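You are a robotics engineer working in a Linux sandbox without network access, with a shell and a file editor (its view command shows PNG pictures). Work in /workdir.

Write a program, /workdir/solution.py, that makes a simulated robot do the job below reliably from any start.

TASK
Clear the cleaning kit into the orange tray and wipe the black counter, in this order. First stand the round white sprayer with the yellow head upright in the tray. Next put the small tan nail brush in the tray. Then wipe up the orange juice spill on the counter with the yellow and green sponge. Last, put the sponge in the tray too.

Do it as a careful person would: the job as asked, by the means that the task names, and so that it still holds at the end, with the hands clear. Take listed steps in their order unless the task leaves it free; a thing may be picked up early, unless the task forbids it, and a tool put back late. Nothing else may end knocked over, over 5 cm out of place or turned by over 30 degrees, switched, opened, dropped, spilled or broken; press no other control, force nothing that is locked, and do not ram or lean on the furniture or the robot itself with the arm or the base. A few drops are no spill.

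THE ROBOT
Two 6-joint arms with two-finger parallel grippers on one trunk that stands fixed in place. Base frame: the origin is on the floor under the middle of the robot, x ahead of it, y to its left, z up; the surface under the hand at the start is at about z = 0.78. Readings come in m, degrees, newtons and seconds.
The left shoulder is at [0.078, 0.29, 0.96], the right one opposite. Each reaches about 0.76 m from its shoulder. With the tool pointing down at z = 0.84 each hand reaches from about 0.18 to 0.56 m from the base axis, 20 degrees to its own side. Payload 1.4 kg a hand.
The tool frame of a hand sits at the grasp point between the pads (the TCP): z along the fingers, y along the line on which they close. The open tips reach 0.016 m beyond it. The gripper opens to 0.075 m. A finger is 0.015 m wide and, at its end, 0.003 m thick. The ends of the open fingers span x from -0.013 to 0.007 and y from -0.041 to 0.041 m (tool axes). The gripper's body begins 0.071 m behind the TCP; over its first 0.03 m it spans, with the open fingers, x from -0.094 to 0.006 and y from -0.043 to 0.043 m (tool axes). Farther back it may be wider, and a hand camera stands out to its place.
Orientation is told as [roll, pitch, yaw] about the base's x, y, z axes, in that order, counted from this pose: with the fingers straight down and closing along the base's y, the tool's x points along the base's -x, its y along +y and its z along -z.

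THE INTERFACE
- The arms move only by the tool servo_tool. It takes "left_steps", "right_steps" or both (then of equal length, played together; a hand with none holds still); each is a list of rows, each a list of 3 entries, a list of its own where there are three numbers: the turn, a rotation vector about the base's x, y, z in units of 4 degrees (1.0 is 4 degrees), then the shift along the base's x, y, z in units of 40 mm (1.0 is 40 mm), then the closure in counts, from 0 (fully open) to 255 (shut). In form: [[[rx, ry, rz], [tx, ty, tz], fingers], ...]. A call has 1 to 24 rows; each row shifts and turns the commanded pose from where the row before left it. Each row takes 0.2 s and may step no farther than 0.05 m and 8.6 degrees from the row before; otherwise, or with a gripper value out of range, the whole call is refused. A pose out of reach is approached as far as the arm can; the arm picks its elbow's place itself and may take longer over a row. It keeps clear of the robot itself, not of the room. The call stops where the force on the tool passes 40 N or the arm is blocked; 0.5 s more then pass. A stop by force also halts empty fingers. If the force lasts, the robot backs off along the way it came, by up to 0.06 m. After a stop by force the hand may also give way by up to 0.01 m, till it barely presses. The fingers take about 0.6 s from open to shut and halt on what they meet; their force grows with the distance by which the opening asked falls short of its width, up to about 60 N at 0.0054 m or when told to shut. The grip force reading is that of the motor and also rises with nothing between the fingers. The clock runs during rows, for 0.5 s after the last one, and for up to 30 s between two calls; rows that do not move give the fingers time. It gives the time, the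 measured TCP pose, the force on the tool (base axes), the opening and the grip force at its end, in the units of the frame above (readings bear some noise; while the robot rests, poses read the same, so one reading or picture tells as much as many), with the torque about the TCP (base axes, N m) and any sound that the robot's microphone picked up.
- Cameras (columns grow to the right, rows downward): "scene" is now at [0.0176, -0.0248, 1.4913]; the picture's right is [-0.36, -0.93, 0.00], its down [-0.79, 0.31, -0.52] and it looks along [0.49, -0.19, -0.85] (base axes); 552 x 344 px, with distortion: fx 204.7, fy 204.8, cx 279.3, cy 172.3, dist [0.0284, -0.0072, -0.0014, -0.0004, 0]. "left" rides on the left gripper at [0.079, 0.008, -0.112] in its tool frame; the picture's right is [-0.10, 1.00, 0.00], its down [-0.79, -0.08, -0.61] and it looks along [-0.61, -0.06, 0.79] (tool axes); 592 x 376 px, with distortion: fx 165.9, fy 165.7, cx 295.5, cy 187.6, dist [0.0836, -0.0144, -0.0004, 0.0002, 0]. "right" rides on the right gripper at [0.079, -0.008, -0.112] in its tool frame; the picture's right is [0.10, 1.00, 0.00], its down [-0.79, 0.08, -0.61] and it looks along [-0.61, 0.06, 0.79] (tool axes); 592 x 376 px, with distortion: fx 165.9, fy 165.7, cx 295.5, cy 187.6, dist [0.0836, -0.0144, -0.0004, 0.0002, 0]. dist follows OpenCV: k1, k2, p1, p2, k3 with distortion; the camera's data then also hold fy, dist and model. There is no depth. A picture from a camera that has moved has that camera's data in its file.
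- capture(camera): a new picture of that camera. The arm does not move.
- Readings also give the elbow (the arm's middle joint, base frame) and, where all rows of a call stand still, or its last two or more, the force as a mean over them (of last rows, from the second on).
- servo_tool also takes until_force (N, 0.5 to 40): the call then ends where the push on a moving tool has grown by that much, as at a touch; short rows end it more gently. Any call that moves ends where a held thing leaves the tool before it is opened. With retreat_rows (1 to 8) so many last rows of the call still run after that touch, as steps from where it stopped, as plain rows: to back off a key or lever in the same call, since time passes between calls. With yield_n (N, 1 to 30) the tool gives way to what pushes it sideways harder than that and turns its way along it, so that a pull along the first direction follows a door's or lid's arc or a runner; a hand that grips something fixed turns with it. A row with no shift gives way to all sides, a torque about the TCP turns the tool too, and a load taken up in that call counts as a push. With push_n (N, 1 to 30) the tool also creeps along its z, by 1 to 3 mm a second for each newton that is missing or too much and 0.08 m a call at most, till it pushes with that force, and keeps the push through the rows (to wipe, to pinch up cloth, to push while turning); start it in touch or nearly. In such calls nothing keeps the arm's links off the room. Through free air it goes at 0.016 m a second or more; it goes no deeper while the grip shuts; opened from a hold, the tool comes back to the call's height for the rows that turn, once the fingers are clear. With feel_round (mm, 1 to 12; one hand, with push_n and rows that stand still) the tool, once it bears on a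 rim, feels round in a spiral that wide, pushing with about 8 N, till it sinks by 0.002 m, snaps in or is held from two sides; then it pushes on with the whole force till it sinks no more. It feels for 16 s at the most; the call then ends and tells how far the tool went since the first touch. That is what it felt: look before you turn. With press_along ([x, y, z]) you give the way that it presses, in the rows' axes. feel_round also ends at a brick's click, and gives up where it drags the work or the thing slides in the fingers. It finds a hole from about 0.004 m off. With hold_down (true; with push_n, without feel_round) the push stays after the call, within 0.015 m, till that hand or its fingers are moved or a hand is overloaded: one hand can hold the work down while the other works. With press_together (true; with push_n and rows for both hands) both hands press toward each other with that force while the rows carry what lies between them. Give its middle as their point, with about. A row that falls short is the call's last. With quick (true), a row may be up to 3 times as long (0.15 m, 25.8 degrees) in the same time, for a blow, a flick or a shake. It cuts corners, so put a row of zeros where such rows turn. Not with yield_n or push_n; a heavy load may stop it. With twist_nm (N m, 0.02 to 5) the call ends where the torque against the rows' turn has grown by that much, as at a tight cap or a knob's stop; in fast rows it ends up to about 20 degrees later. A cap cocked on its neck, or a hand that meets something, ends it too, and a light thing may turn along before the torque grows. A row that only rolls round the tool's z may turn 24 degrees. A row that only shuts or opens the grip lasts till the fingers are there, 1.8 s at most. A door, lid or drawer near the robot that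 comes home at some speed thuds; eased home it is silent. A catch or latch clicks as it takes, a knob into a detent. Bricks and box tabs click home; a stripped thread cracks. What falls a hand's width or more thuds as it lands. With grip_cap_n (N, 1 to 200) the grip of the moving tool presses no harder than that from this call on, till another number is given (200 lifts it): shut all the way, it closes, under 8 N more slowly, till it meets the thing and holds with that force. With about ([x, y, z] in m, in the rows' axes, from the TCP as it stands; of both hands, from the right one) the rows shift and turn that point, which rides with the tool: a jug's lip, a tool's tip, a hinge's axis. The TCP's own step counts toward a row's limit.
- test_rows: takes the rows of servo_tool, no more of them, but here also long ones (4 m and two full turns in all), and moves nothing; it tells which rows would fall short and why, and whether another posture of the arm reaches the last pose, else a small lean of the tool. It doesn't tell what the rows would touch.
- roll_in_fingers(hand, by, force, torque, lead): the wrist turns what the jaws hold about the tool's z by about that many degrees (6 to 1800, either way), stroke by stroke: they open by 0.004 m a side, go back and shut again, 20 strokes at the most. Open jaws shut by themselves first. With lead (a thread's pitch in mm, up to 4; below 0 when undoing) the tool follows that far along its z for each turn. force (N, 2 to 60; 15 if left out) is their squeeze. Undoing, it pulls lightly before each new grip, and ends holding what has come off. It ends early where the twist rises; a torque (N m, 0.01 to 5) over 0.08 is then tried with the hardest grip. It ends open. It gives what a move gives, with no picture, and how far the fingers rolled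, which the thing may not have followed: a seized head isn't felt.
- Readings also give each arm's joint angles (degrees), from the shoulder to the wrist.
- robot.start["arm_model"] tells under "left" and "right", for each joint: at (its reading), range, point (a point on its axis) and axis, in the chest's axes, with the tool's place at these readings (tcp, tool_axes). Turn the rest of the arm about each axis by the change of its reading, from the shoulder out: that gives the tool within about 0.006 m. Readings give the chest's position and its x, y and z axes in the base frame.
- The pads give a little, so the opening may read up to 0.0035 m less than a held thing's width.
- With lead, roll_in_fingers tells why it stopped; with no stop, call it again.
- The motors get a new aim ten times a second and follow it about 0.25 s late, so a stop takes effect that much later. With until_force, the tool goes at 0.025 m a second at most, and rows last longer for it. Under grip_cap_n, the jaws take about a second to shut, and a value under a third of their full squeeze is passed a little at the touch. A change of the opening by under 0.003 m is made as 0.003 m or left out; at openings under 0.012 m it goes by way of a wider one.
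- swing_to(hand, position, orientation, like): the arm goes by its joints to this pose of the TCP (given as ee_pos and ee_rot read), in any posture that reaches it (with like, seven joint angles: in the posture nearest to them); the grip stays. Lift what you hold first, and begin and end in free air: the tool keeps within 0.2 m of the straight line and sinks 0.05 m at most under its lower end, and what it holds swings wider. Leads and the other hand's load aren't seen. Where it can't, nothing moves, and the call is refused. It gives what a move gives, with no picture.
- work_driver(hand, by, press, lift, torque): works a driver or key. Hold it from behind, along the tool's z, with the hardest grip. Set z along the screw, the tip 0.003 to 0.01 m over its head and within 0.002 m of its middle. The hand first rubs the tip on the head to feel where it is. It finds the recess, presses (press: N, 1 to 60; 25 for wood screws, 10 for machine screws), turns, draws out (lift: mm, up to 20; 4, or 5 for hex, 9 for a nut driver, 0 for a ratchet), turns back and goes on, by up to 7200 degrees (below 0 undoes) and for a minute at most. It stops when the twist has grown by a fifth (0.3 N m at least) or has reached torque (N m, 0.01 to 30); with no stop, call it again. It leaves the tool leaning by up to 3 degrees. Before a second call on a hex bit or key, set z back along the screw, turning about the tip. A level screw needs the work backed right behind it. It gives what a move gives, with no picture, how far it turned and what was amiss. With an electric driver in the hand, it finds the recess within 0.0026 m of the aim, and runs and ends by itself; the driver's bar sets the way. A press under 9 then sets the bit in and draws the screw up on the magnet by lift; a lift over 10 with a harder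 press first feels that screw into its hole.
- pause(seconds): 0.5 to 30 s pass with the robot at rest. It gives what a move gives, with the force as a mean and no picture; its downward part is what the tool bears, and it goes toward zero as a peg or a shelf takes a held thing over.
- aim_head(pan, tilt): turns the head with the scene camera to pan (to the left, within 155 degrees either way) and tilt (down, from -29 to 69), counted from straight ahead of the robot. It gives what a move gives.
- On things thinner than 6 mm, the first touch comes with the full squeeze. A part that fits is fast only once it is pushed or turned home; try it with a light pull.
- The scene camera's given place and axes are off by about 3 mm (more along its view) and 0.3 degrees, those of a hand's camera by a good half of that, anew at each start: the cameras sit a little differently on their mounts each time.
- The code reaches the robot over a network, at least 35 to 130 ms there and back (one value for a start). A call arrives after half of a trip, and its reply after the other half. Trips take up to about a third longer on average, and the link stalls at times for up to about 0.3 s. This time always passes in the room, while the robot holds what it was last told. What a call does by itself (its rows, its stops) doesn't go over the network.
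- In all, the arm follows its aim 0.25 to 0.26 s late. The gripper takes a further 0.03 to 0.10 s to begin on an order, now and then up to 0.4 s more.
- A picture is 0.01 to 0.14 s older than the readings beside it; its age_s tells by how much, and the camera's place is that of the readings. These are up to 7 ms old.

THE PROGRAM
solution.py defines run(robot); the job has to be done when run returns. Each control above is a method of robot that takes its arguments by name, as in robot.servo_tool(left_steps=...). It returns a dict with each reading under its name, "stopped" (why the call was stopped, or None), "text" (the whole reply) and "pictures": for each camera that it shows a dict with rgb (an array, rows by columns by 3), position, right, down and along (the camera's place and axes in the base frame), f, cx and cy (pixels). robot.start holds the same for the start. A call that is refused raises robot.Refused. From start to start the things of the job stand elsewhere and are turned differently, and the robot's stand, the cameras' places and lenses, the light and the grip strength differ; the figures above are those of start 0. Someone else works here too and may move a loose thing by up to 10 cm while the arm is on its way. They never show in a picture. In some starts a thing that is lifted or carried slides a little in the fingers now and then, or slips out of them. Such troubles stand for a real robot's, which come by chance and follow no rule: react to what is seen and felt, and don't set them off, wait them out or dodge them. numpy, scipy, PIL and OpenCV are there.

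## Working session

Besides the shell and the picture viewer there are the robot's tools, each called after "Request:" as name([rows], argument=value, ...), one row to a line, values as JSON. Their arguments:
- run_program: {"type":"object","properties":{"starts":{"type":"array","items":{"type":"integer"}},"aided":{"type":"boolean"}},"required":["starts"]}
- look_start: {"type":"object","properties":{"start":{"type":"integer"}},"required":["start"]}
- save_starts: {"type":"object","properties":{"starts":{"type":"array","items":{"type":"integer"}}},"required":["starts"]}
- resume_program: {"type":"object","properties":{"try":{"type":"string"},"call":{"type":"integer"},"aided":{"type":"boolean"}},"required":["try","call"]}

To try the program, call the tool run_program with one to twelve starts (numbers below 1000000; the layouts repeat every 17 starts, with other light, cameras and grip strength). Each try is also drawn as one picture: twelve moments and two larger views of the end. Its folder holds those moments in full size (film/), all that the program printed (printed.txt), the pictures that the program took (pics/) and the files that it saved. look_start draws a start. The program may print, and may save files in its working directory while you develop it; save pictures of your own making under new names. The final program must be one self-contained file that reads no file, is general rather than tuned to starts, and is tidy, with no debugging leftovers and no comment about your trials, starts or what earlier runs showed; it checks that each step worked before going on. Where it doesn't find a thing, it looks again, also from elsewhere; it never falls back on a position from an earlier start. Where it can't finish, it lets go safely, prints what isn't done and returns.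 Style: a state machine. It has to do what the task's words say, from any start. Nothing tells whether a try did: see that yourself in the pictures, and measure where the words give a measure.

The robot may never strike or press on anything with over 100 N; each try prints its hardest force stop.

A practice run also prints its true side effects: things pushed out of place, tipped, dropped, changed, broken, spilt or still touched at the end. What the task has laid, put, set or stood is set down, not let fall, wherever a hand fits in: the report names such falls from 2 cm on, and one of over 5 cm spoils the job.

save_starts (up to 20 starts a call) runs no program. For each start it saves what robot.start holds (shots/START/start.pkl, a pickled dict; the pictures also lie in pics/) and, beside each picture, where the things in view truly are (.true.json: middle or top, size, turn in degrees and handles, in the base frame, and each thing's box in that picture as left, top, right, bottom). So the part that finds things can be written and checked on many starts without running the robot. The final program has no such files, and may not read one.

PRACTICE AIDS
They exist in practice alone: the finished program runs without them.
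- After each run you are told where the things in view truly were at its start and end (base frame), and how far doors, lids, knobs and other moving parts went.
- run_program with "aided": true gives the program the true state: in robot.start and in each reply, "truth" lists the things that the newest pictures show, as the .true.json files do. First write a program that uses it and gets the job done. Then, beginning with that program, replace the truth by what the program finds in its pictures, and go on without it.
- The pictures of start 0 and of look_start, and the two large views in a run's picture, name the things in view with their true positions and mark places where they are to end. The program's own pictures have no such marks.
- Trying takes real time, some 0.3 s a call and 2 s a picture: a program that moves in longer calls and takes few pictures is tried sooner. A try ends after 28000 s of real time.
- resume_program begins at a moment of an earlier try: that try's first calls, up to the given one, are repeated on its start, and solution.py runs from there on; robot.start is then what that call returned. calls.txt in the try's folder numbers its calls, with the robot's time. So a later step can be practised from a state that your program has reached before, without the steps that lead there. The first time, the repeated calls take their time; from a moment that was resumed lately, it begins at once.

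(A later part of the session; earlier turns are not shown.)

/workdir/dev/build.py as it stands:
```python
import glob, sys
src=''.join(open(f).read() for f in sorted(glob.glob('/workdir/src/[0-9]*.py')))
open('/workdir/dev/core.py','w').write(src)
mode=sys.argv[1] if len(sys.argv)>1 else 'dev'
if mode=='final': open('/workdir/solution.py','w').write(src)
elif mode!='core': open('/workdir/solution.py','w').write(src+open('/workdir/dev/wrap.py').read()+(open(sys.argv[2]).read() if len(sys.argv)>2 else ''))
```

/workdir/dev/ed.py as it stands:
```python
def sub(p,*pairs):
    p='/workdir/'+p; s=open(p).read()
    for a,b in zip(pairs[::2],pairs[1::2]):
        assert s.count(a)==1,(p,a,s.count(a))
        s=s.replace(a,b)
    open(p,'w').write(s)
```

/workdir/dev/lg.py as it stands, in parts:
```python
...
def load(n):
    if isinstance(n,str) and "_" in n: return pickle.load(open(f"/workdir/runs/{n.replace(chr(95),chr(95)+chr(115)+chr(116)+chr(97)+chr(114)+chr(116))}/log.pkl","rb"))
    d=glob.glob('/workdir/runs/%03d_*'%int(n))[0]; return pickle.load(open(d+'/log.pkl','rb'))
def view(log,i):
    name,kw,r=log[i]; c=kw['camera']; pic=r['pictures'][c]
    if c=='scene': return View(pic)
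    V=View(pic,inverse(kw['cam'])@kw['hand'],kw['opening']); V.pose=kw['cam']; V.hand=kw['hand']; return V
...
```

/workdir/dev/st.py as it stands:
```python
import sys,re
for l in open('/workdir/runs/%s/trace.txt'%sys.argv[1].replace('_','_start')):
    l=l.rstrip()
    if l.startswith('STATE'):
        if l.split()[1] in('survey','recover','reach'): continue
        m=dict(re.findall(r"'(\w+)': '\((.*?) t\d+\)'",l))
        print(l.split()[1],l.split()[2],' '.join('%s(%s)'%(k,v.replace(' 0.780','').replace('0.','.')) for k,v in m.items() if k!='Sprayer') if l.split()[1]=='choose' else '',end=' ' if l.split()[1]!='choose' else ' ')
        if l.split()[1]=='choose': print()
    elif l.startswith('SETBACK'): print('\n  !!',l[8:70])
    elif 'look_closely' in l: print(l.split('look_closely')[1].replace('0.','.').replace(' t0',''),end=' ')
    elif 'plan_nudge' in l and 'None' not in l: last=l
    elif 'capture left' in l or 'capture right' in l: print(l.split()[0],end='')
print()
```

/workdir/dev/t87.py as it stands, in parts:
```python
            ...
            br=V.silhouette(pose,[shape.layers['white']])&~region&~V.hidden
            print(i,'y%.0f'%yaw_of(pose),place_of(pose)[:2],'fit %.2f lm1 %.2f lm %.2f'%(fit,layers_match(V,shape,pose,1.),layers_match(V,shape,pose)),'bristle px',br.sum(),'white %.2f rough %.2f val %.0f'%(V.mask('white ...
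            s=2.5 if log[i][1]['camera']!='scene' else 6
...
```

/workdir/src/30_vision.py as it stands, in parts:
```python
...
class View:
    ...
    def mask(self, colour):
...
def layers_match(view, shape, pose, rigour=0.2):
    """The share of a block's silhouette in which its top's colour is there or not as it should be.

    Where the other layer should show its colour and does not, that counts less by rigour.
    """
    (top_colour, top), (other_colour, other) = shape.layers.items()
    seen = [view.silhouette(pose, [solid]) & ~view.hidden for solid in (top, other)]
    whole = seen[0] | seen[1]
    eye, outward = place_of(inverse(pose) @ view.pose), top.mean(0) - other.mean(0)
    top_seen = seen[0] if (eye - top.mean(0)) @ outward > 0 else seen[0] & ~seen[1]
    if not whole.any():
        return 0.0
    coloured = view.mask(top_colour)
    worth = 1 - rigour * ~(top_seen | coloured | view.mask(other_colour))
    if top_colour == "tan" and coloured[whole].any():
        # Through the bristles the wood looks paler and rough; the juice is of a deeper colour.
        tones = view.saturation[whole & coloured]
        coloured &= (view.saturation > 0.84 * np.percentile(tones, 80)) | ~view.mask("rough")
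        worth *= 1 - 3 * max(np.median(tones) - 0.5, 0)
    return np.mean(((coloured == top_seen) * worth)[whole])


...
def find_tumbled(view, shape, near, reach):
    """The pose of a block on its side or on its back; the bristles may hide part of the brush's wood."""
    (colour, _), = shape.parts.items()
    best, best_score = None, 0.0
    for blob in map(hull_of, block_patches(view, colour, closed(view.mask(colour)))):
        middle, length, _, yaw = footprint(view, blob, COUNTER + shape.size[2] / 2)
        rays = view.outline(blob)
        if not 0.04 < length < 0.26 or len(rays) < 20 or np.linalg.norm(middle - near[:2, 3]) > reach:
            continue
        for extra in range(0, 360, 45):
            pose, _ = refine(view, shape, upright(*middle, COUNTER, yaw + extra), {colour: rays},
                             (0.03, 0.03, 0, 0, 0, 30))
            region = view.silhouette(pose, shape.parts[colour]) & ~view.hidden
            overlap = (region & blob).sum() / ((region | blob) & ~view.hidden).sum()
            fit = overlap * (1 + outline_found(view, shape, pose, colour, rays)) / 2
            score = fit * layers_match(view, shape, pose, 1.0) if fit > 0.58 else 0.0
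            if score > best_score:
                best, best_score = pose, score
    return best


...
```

```bash
cd /workdir && cp -r src /tmp/src_before_bristle && cd dev && python3 - <<'E'
from ed import sub
sub('src/30_vision.py',
'''    coloured = view.mask(top_colour)
    worth = 1 - rigour * ~(top_seen | coloured | view.mask(other_colour))
''',
'''    coloured, other_shows = view.mask(top_colour), view.mask(other_colour)
    if other_colour == "white":   # bristles in the shade are dim, yet brighter than the counter
        other_shows = np.minimum(view.value / 62, 1) * (view.saturation < 0.35)
    worth = 1 - rigour * (1 - other_shows) * ~(top_seen | coloured)
''')
E
python3 build.py core && python3 t87.py && python3 t84.py > /tmp/t84_after.txt; diff /tmp/t84_before.txt /tmp/t84_after.txt
```

```text
71 y170 [0.3403 0.2041] fit 0.72 lm1 0.74 lm 0.87 bristle px 687 white 0.08 rough 1.00 val 35
71 y-10 [0.338  0.1908] fit 0.72 lm1 0.48 lm 0.63 bristle px 479 white 0.00 rough 1.00 val 9
   flat False
94 y139 [0.316 0.229] fit 0.84 lm1 0.76 lm 0.85 bristle px 780 white 0.02 rough 1.00 val 41
94 y-41 [0.3072 0.2188] fit 0.84 lm1 0.63 lm 0.83 bristle px 744 white 0.00 rough 1.00 val 21
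   flat (array([0.3687, 0.2841, 0.7842]), np.float32(0.578182))
97 y140 [0.3153 0.2293] fit 0.81 lm1 0.75 lm 0.83 bristle px 806 white 0.02 rough 1.00 val 43
97 y-40 [0.3067 0.2189] fit 0.81 lm1 0.65 lm 0.85 bristle px 740 white 0.00 rough 1.00 val 18
   flat False
123 y138 [0.445 0.381] fit 0.87 lm1 0.73 lm 0.82 bristle px 809 white 0.08 rough 1.00 val 44
123 y-42 [0.4361 0.3709] fit 0.87 lm1 0.69 lm 0.83 bristle px 750 white 0.00 rough 0.98 val 28
   flat False
126 y139 [0.4453 0.3809] fit 0.81 lm1 0.70 lm 0.79 bristle px 779 white 0.01 rough 1.00 val 42
126 y-41 [0.4365 0.3707] fit 0.81 lm1 0.68 lm 0.84 bristle px 738 white 0.00 rough 1.00 val 23
   flat False
178 y135 [0.4428 0.395 ] fit 0.94 lm1 0.52 lm 0.76 bristle px 803 white 0.00 rough 1.00 val 6
178 y-45 [0.4332 0.3854] fit 0.94 lm1 0.84 lm 0.88 bristle px 784 white 0.70 rough 1.00 val 77
   flat False
68 y173 [0.3427 0.2051] fit 0.84 lm1 0.69 lm 0.78 bristle px 121 white 0.16 rough 1.00 val 36
68 y-7 [0.3411 0.1917] fit 0.85 lm1 0.32 lm 0.48 bristle px 125 white 0.00 rough 1.00 val 21
   flat (array([0.3393, 0.1922, 0.78  ]), np.float32(0.6914141))
91 y138 [0.3172 0.2252] fit 0.66 lm1 0.93 lm 0.97 bristle px 122 white 0.01 rough 1.00 val 54
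91 y-42 [0.3081 0.2151] fit 0.66 lm1 0.51 lm 0.64 bristle px 129 white 0.00 rough 1.00 val 18
   flat (array([0.3124, 0.2205, 0.78  ]), np.float32(0.84042555))
120 y138 [0.448  0.3787] fit 0.82 lm1 0.89 lm 0.94 bristle px 80 white 0.00 rough 1.00 val 38
120 y-42 [0.439  0.3687] fit 0.82 lm1 0.44 lm 0.53 bristle px 89 white 0.00 rough 1.00 val 20
   flat (array([0.4407, 0.3714, 0.78  ]), np.float32(0.8796798))
2,45c2,45
< 023_3003 8 l BrushOnBack  | Brush 0.60 (0.331 0.294 y12) | BrushOnSide None | BrushOnBack 0.62 (0.354 0.325 y103)
< 023_3003 11 l BrushOnBack  | Brush None | BrushOnSide None | BrushOnBack 0.88 (0.327 0.294 y13)
< 023_3003 14 l BrushOnBack  | Brush None | BrushOnSide None | BrushOnBack 0.83 (0.329 0.294 y12)
< 023_3003 17 l BrushOnBack  | Brush None | BrushOnSide None | BrushOnBack 0.87 (0.327 0.293 y12)
< 023_3003 21 s BrushOnSide  | Brush None | BrushOnSide 0.50 (0.329 0.294 y-174) | BrushOnBack 0.85 (0.333 0.291 y-167)
< 023_3003 24 l BrushOnBack  | Brush None | BrushOnSide None | BrushOnBack 0.82 (0.329 0.294 y12)
< 023_3003 27 l BrushOnBack  | Brush None | BrushOnSide None | BrushOnBack 0.89 (0.327 0.293 y12)
< 023_3003 30 l BrushOnBack  | Brush None | BrushOnSide None | BrushOnBack 0.82 (0.328 0.294 y12)
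< 023_3003 33 l BrushOnBack  | Brush None | BrushOnSide None | BrushOnBack 0.88 (0.327 0.293 y12)
< 023_3003 37 s BrushOnSide  | Brush None | BrushOnSide 0.50 (0.329 0.295 y-174) | BrushOnBack 0.87 (0.333 0.291 y-167)
< 023_3003 40 l BrushOnBack  | Brush None | BrushOnSide None | BrushOnBack 0.80 (0.329 0.293 y12)
< 023_3003 43 l BrushOnBack  | Brush None | BrushOnSide None | BrushOnBack 0.87 (0.327 0.293 y12)
< 023_3003 46 l BrushOnBack  | Brush None | BrushOnSide None | BrushOnBack 0.83 (0.328 0.294 y12)
< 023_3003 49 l BrushOnBack  | Brush None | BrushOnSide None | BrushOnBack 0.87 (0.327 0.293 y-168)
< 024_3003 5 s BrushOnBack  | Brush 0.48 (0.439 0.215 y127) | BrushOnSide 0.49 (0.329 0.295 y-174) | BrushOnBack 0.87 (0.333 0.291 y-167)
< 024_3003 8 l BrushOnBack  | Brush None | BrushOnSide None | BrushOnBack 0.80 (0.329 0.293 y12)
< 024_3003 10 l BrushOnBack  | Brush None | BrushOnSide None | BrushOnBack 0.81 (0.329 0.294 y12)
< 024_3003 37 s BrushOnBack  | Brush None | BrushOnSide 0.56 (0.354 0.241 y60) | BrushOnBack 0.84 (0.355 0.247 y55)
< 024_3003 40 l BrushOnBack  | Brush None | BrushOnSide None | BrushOnBack 0.83 (0.350 0.248 y55)
< 024_3003 42 l BrushOnBack  | Brush None | BrushOnSide None | BrushOnBack 0.86 (0.350 0.247 y55)
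< 024_3003 70 s BrushOnSide  | Brush None | BrushOnSide 0.86 (0.352 0.246 y-69) | BrushOnBack None
< 024_3003 72 s BrushOnSide  | Brush 0.43 (0.434 0.204 y149) | BrushOnSide 0.84 (0.353 0.246 y-67) | BrushOnBack None
< 024_3003 74 s BrushOnSide  | Brush 0.48 (0.439 0.215 y123) | BrushOnSide 0.87 (0.350 0.247 y-67) | BrushOnBack 0.24 (0.358 0.252 y-68)
< 024_3003 76 s BrushOnSide  | Brush None | BrushOnSide 0.87 (0.352 0.247 y-67) | BrushOnBack 0.23 (0.359 0.252 y113)
< 024_3003 79 l BrushOnSide  | Brush None | BrushOnSide 0.85 (0.350 0.248 y-67) | BrushOnBack None
< 024_3003 81 l BrushOnSide  | Brush 0.62 (0.434 0.237 y118) | BrushOnSide 0.85 (0.349 0.248 y-67) | BrushOnBack None
< 025_3003 5 s BrushOnBack  | Brush 0.48 (0.439 0.215 y127) | BrushOnSide 0.49 (0.329 0.295 y-174) | BrushOnBack 0.87 (0.333 0.291 y-167)
< 025_3003 8 l BrushOnBack  | Brush None | BrushOnSide None | BrushOnBack 0.81 (0.329 0.293 y12)
< 025_3003 10 l BrushOnBack  | Brush None | BrushOnSide None | BrushOnBack 0.82 (0.329 0.294 y-168)
< 025_3003 33 s BrushOnSide  | Brush None | BrushOnSide 0.82 (0.442 0.374 y-109) | BrushOnBack None
< 025_3003 36 l BrushOnSide  | Brush 0.63 (0.407 0.248 y-155) | BrushOnSide 0.89 (0.437 0.375 y-107) | BrushOnBack None
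< 025_3003 39 l BrushOnSide  | Brush None | BrushOnSide 0.91 (0.438 0.375 y-106) | BrushOnBack None
< 025_3003 43 s BrushOnSide  | Brush None | BrushOnSide 0.79 (0.442 0.374 y-105) | BrushOnBack None
< 025_3003 46 l BrushOnSide  | Brush None | BrushOnSide 0.90 (0.438 0.375 y-107) | BrushOnBack None
< 025_3003 49 l BrushOnSide  | Brush None | BrushOnSide 0.91 (0.438 0.374 y-106) | BrushOnBack None
< 025_3003 53 s BrushOnSide  | Brush None | BrushOnSide 0.82 (0.441 0.374 y-107) | BrushOnBack None
< 025_3003 56 l BrushOnSide  | Brush None | BrushOnSide 0.90 (0.437 0.375 y-107) | BrushOnBack None
< 025_3003 59 l BrushOnSide  | Brush None | BrushOnSide 0.90 (0.438 0.374 y-106) | BrushOnBack None
< 026_3003 5 s BrushOnBack  | Brush 0.48 (0.439 0.215 y127) | BrushOnSide 0.49 (0.329 0.295 y-174) | BrushOnBack 0.87 (0.333 0.291 y-167)
< 026_3003 8 l BrushOnBack  | Brush None | BrushOnSide None | BrushOnBack 0.83 (0.329 0.293 y-168)
< 026_3003 10 l BrushOnBack  | Brush None | BrushOnSide None | BrushOnBack 0.82 (0.329 0.294 y-168)
< 026_3003 35 s BrushOnSide  | Brush None | BrushOnSide 0.81 (0.459 0.335 y-110) | BrushOnBack None
< 026_3003 38 l BrushOnSide  | Brush None | BrushOnSide 0.90 (0.455 0.337 y-107) | BrushOnBack None
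< 026_3003 40 l BrushOnSide  | Brush None | BrushOnSide 0.89 (0.454 0.338 y-107) | BrushOnBack None
---
> 023_3003 8 l BrushOnBack  | Brush 0.60 (0.331 0.294 y12) | BrushOnSide None | BrushOnBack 0.63 (0.354 0.325 y103)
> 023_3003 11 l BrushOnBack  | Brush None | BrushOnSide None | BrushOnBack 0.89 (0.327 0.294 y13)
> 023_3003 14 l BrushOnBack  | Brush None | BrushOnSide None | BrushOnBack 0.85 (0.329 0.294 y12)
> 023_3003 17 l BrushOnBack  | Brush None | BrushOnSide None | BrushOnBack 0.89 (0.327 0.293 y12)
> 023_3003 21 s BrushOnSide  | Brush None | BrushOnSide 0.51 (0.329 0.294 y-174) | BrushOnBack 0.88 (0.333 0.291 y-167)
> 023_3003 24 l BrushOnBack  | Brush None | BrushOnSide None | BrushOnBack 0.84 (0.329 0.294 y12)
> 023_3003 27 l BrushOnBack  | Brush None | BrushOnSide None | BrushOnBack 0.91 (0.327 0.293 y12)
> 023_3003 30 l BrushOnBack  | Brush None | BrushOnSide None | BrushOnBack 0.84 (0.328 0.294 y12)
> 023_3003 33 l BrushOnBack  | Brush None | BrushOnSide None | BrushOnBack 0.90 (0.327 0.293 y12)
> 023_3003 37 s BrushOnSide  | Brush None | BrushOnSide 0.51 (0.329 0.295 y-174) | BrushOnBack 0.89 (0.333 0.291 y-167)
> 023_3003 40 l BrushOnBack  | Brush None | BrushOnSide None | BrushOnBack 0.81 (0.329 0.293 y12)
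> 023_3003 43 l BrushOnBack  | Brush None | BrushOnSide None | BrushOnBack 0.88 (0.327 0.293 y12)
> 023_3003 46 l BrushOnBack  | Brush None | BrushOnSide None | BrushOnBack 0.85 (0.328 0.294 y12)
> 023_3003 49 l BrushOnBack  | Brush None | BrushOnSide None | BrushOnBack 0.88 (0.327 0.293 y-168)
> 024_3003 5 s BrushOnBack  | Brush 0.48 (0.439 0.215 y127) | BrushOnSide 0.50 (0.329 0.295 y-174) | BrushOnBack 0.90 (0.333 0.291 y-167)
> 024_3003 8 l BrushOnBack  | Brush None | BrushOnSide None | BrushOnBack 0.81 (0.329 0.293 y12)
> 024_3003 10 l BrushOnBack  | Brush None | BrushOnSide None | BrushOnBack 0.83 (0.329 0.294 y12)
> 024_3003 37 s BrushOnBack  | Brush None | BrushOnSide 0.57 (0.354 0.241 y60) | BrushOnBack 0.87 (0.355 0.247 y55)
> 024_3003 40 l BrushOnBack  | Brush None | BrushOnSide None | BrushOnBack 0.85 (0.350 0.248 y55)
> 024_3003 42 l BrushOnBack  | Brush None | BrushOnSide None | BrushOnBack 0.88 (0.350 0.247 y55)
> 024_3003 70 s BrushOnSide  | Brush None | BrushOnSide 0.88 (0.352 0.246 y-69) | BrushOnBack None
> 024_3003 72 s BrushOnSide  | Brush 0.43 (0.434 0.204 y149) | BrushOnSide 0.88 (0.353 0.246 y-67) | BrushOnBack None
> 024_3003 74 s BrushOnSide  | Brush 0.48 (0.439 0.215 y123) | BrushOnSide 0.89 (0.350 0.247 y-67) | BrushOnBack 0.24 (0.358 0.252 y-68)
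> 024_3003 76 s BrushOnSide  | Brush None | BrushOnSide 0.89 (0.352 0.247 y-67) | BrushOnBack 0.23 (0.359 0.252 y113)
> 024_3003 79 l BrushOnSide  | Brush None | BrushOnSide 0.86 (0.350 0.248 y-67) | BrushOnBack None
> 024_3003 81 l BrushOnSide  | Brush 0.62 (0.434 0.237 y118) | BrushOnSide 0.86 (0.349 0.248 y-67) | BrushOnBack None
> 025_3003 5 s BrushOnBack  | Brush 0.48 (0.439 0.215 y127) | BrushOnSide 0.50 (0.329 0.295 y-174) | BrushOnBack 0.90 (0.333 0.291 y-167)
> 025_3003 8 l BrushOnBack  | Brush None | BrushOnSide None | BrushOnBack 0.83 (0.329 0.293 y12)
> 025_3003 10 l BrushOnBack  | Brush None | BrushOnSide None | BrushOnBack 0.84 (0.329 0.294 y-168)
> 025_3003 33 s BrushOnSide  | Brush None | BrushOnSide 0.85 (0.442 0.374 y-109) | BrushOnBack None
> 025_3003 36 l BrushOnSide  | Brush 0.63 (0.407 0.248 y-155) | BrushOnSide 0.90 (0.437 0.375 y-107) | BrushOnBack None
> 025_3003 39 l BrushOnSide  | Brush None | BrushOnSide 0.92 (0.438 0.375 y-106) | BrushOnBack None
> 025_3003 43 s BrushOnSide  | Brush None | BrushOnSide 0.83 (0.442 0.374 y-105) | BrushOnBack None
> 025_3003 46 l BrushOnSide  | Brush None | BrushOnSide 0.91 (0.438 0.375 y-107) | BrushOnBack None
> 025_3003 49 l BrushOnSide  | Brush None | BrushOnSide 0.92 (0.438 0.374 y-106) | BrushOnBack None
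> 025_3003 53 s BrushOnSide  | Brush None | BrushOnSide 0.76 (0.444 0.374 y-102) | BrushOnBack None
> 025_3003 56 l BrushOnSide  | Brush None | BrushOnSide 0.91 (0.437 0.375 y-107) | BrushOnBack None
> 025_3003 59 l BrushOnSide  | Brush None | BrushOnSide 0.91 (0.438 0.374 y-106) | BrushOnBack None
> 026_3003 5 s BrushOnBack  | Brush 0.48 (0.439 0.215 y127) | BrushOnSide 0.50 (0.329 0.295 y-174) | BrushOnBack 0.90 (0.333 0.291 y-167)
> 026_3003 8 l BrushOnBack  | Brush None | BrushOnSide None | BrushOnBack 0.84 (0.329 0.293 y-168)
> 026_3003 10 l BrushOnBack  | Brush None | BrushOnSide None | BrushOnBack 0.84 (0.329 0.294 y-168)
> 026_3003 35 s BrushOnSide  | Brush None | BrushOnSide 0.84 (0.459 0.335 y-110) | BrushOnBack None
> 026_3003 38 l BrushOnSide  | Brush None | BrushOnSide 0.91 (0.455 0.337 y-107) | BrushOnBack None
> 026_3003 40 l BrushOnSide  | Brush None | BrushOnSide 0.90 (0.454 0.338 y-107) | BrushOnBack None
```

```bash
cd /workdir/dev && python3 - <<'E'
from ed import sub
sub('src/30_vision.py','layers_match(view, shape, pose, 1.0) if fit','layers_match(view, shape, pose, 2.0) if fit')
E
python3 build.py core && sed -i 's/layers_match(V,shape,pose,1.)/layers_match(V,shape,pose,2.)/' t87.py && python3 t87.py | cut -c1-70 && python3 t84.py > /tmp/t84_after.txt; python3 - <<'E'
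import re
a=open('/tmp/t84_before.txt').read().splitlines(); b=open('/tmp/t84_after.txt').read().splitlines()
for x,y in zip(a,b):
    px=x.split('|'); py=y.split('|')
    for u,v in zip(px[1:],py[1:]):
        nu=re.findall(r'-?\d+\.?\d*',u); nv=re.findall(r'-?\d+\.?\d*',v)
        if len(nu)!=len(nv) or (nu and (abs(float(nu[1])-float(nv[1]))>.004 or abs(float(nu[2])-float(nv[2]))>.004 or abs((float(nu[3])-float(nv[3])+180)%360-180)>8 and 'Back' not in u)): print(px[0],u,'->',v)
E
python3 t82.py b; python3 t42.py 037 039 045
```

```text
71 y170 [0.3403 0.2041] fit 0.72 lm1 0.58 lm 0.87 bristle px 687 white
71 y-10 [0.338  0.1908] fit 0.72 lm1 0.30 lm 0.63 bristle px 479 white
   flat False
94 y139 [0.316 0.229] fit 0.84 lm1 0.64 lm 0.85 bristle px 780 white 0
94 y-41 [0.3072 0.2188] fit 0.84 lm1 0.39 lm 0.83 bristle px 744 white
   flat (array([0.3687, 0.2841, 0.7842]), np.float32(0.578182))
97 y140 [0.3153 0.2293] fit 0.81 lm1 0.65 lm 0.83 bristle px 806 white
97 y-40 [0.3067 0.2189] fit 0.81 lm1 0.40 lm 0.85 bristle px 740 white
   flat False
123 y138 [0.445 0.381] fit 0.87 lm1 0.63 lm 0.82 bristle px 809 white 
123 y-42 [0.4361 0.3709] fit 0.87 lm1 0.51 lm 0.83 bristle px 750 whit
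   flat False
126 y139 [0.4453 0.3809] fit 0.81 lm1 0.59 lm 0.79 bristle px 779 whit
126 y-41 [0.4365 0.3707] fit 0.81 lm1 0.47 lm 0.84 bristle px 738 whit
   flat False
178 y135 [0.4428 0.395 ] fit 0.94 lm1 0.21 lm 0.76 bristle px 803 whit
178 y-45 [0.4332 0.3854] fit 0.94 lm1 0.79 lm 0.88 bristle px 784 whit
   flat False
68 y173 [0.3427 0.2051] fit 0.84 lm1 0.59 lm 0.78 bristle px 121 white
68 y-7 [0.3411 0.1917] fit 0.85 lm1 0.11 lm 0.48 bristle px 125 white 
   flat (array([0.3393, 0.1922, 0.78  ]), np.float32(0.6914141))
91 y138 [0.3172 0.2252] fit 0.66 lm1 0.88 lm 0.97 bristle px 122 white
91 y-42 [0.3081 0.2151] fit 0.66 lm1 0.35 lm 0.64 bristle px 129 white
   flat (array([0.3124, 0.2205, 0.78  ]), np.float32(0.84042555))
120 y138 [0.448  0.3787] fit 0.82 lm1 0.83 lm 0.94 bristle px 80 white
120 y-42 [0.439  0.3687] fit 0.82 lm1 0.32 lm 0.53 bristle px 89 white
   flat (array([0.4407, 0.3714, 0.78  ]), np.float32(0.8796798))
scene Counter({'Brush': 43, 'Sponge': 15})
[]
hand Counter({'Brush': 58, 'Sponge': 30, None: 6, 'BrushOnBack': 5})
[6, 7, 15, 21, 23, 33, 52, 70, 71, 88, 89]
('Brush', 'left', False) 80 bad 1 [0.74 0.84 0.93]
('Brush', 'scene', False) 96 bad 1 [0.59 0.79 0.93]
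('Brush', 'scene', True) 81 bad 0 [0.35 0.52 0.77]
('Sponge', 'left', False) 86 bad 0 [0.79 0.89 0.92]
('Sponge', 'scene', False) 146 bad 0 [0.81 0.85 0.88]
('Sponge', 'scene', True) 35 bad 0 [0.67 0.69 0.74]
[('Brush', np.float32(0.59), '045_start108004', 68, 'Brush'), ('Brush', np.float32(0.63), '045_start108004', 79, 'Brush'), ('Brush', -1, '045_start108004', 220, None), ('Brush', np.float32(0.69), '045_start108004', 222, 'Brush'), ('Brush', -1, '045_start108004', 225, None)]
```

```bash
cd /workdir/dev && python3 - <<'E'
import pickle
a=pickle.load(open('near_a.pkl','rb')); b=pickle.load(open('near_b.pkl','rb'))
print([(k,x and x[0],y and y[0]) for k,(x,y) in enumerate(zip(a,b)) if (x and x[0])!=(y and y[0])])
E
cd /workdir && python3 dev/st.py 045_108004 | cut -c1-200 | head -120
```

```text
[]
choose None Tray(.332 .019 y90) Brush(.298 .332 y61) Sponge(.564 .232 y65) 
calibrate Sprayer  #6#8#10#15 Sprayer(.359 -.219 .777 y91) grasp Sprayer  #17 Sprayer(.359 -.219 .776 y90) #19 Sprayer(.359 -.216 .776 y90) #25#28stow Sprayer  #30#33#35choose Sprayer Tray(.332 .019 y
calibrate Brush  #43#45#47#51 Brush(.294 .332 .779 y61) grasp Brush  #53 Brush(.294 .331 .778 y61) #59#62stow Brush  
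  !! stopped in row 22 (left hand): the held thing left the tool; t
choose Brush Tray(.332 .019 y90) Brush(.339 .192 y171) Sponge(.564 .232 y66) 
nudge Brush  #71 BrushOnSide(.340 .204 .780 y170) choose BrushOnSide Tray(.332 .019 y90) Brush(.301 .191 y-19) Sponge(.564 .232 y65) 
nudge Brush  #82 BrushOnSide(.301 .201 .780 y165) choose BrushOnSide Tray(.332 .019 y90) Brush(.312 .220 y139) Sponge(.564 .232 y65) 
#94 BrushOnSide(.307 .219 .780 y-41) #97 BrushOnSide(.307 .219 .780 y-40) grasp BrushOnSide  #99 BrushOnSide(.307 .218 .780 y-40) #107#110set_aside BrushOnSide  #113#115choose BrushOnSide Tray(.332 .0
#123 BrushOnSide(.436 .371 .780 y-42) #126 BrushOnSide(.436 .371 .780 y-41) grasp BrushOnSide  #128 BrushOnSide(.436 .370 .780 y-41) #136#139set_aside BrushOnSide  #143#145choose BrushOnSide Tray(.332
#153 BrushOnBack(.436 .386 .780 y-43) grasp BrushOnBack  #155 BrushOnBack(.436 .388 .780 y-42) #161#164set_aside BrushOnBack  #168#170choose BrushOnBack Tray(.332 .019 y90) BrushOnSide(.436 .385 y-43)
#178 BrushOnSide(.433 .385 .780 y-45) grasp BrushOnSide  #180 BrushOnSide(.433 .386 .780 y-44) #186#189set_aside BrushOnSide  
  !! stopped in row 6 (left hand): the held thing left the tool; th
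choose BrushOnSide Tray(.332 .019 y90) BrushOnBack(.499 .439 y116) Sponge(.564 .232 y65) 
#197 BrushOnBack(.498 .435 .780 y117) grasp BrushOnBack  #199 BrushOnBack(.498 .435 .780 y117) #206#209set_aside BrushOnBack  #213#215choose BrushOnBack Tray(.332 .019 y90) Sponge(.564 .232 y65) Brush
#225
  !! the nail brush is not where it was
choose Brush Tray(.332 .019 y90) BrushOnSide(.456 .510 y-20) Sponge(.564 .232 y65) 
#233 BrushOnSide(.452 .511 .780 y-24) grasp BrushOnSide  #235 BrushOnSide(.454 .512 .780 y-24) #242#245set_aside BrushOnSide  #249#251choose BrushOnSide Tray(.332 .019 y90) Brush(.458 .512 y157) Spong
#259 Brush(.456 .512 .777 y156) grasp Brush  #261 Brush(.456 .512 .777 y156) #270#273stow Brush  #275#278#280choose Brush Tray(.332 .019 y90) Brush(.378 .072 .784 y90) Sponge(.564 .232 y65) 
#289 Sponge(.561 .227 .785 y64) grasp Sponge  #291 Sponge(.561 .229 .784 y65) #297#300wipe Sponge  #304#308#312#315inspect Sponge  stow Sponge  #320#323#325#330choose Sponge Tray(.332 .019 y90) Brush(
finish Sponge  
```

```bash
cd /workdir && python3 dev/build.py dev
```

```text
(no output)
```

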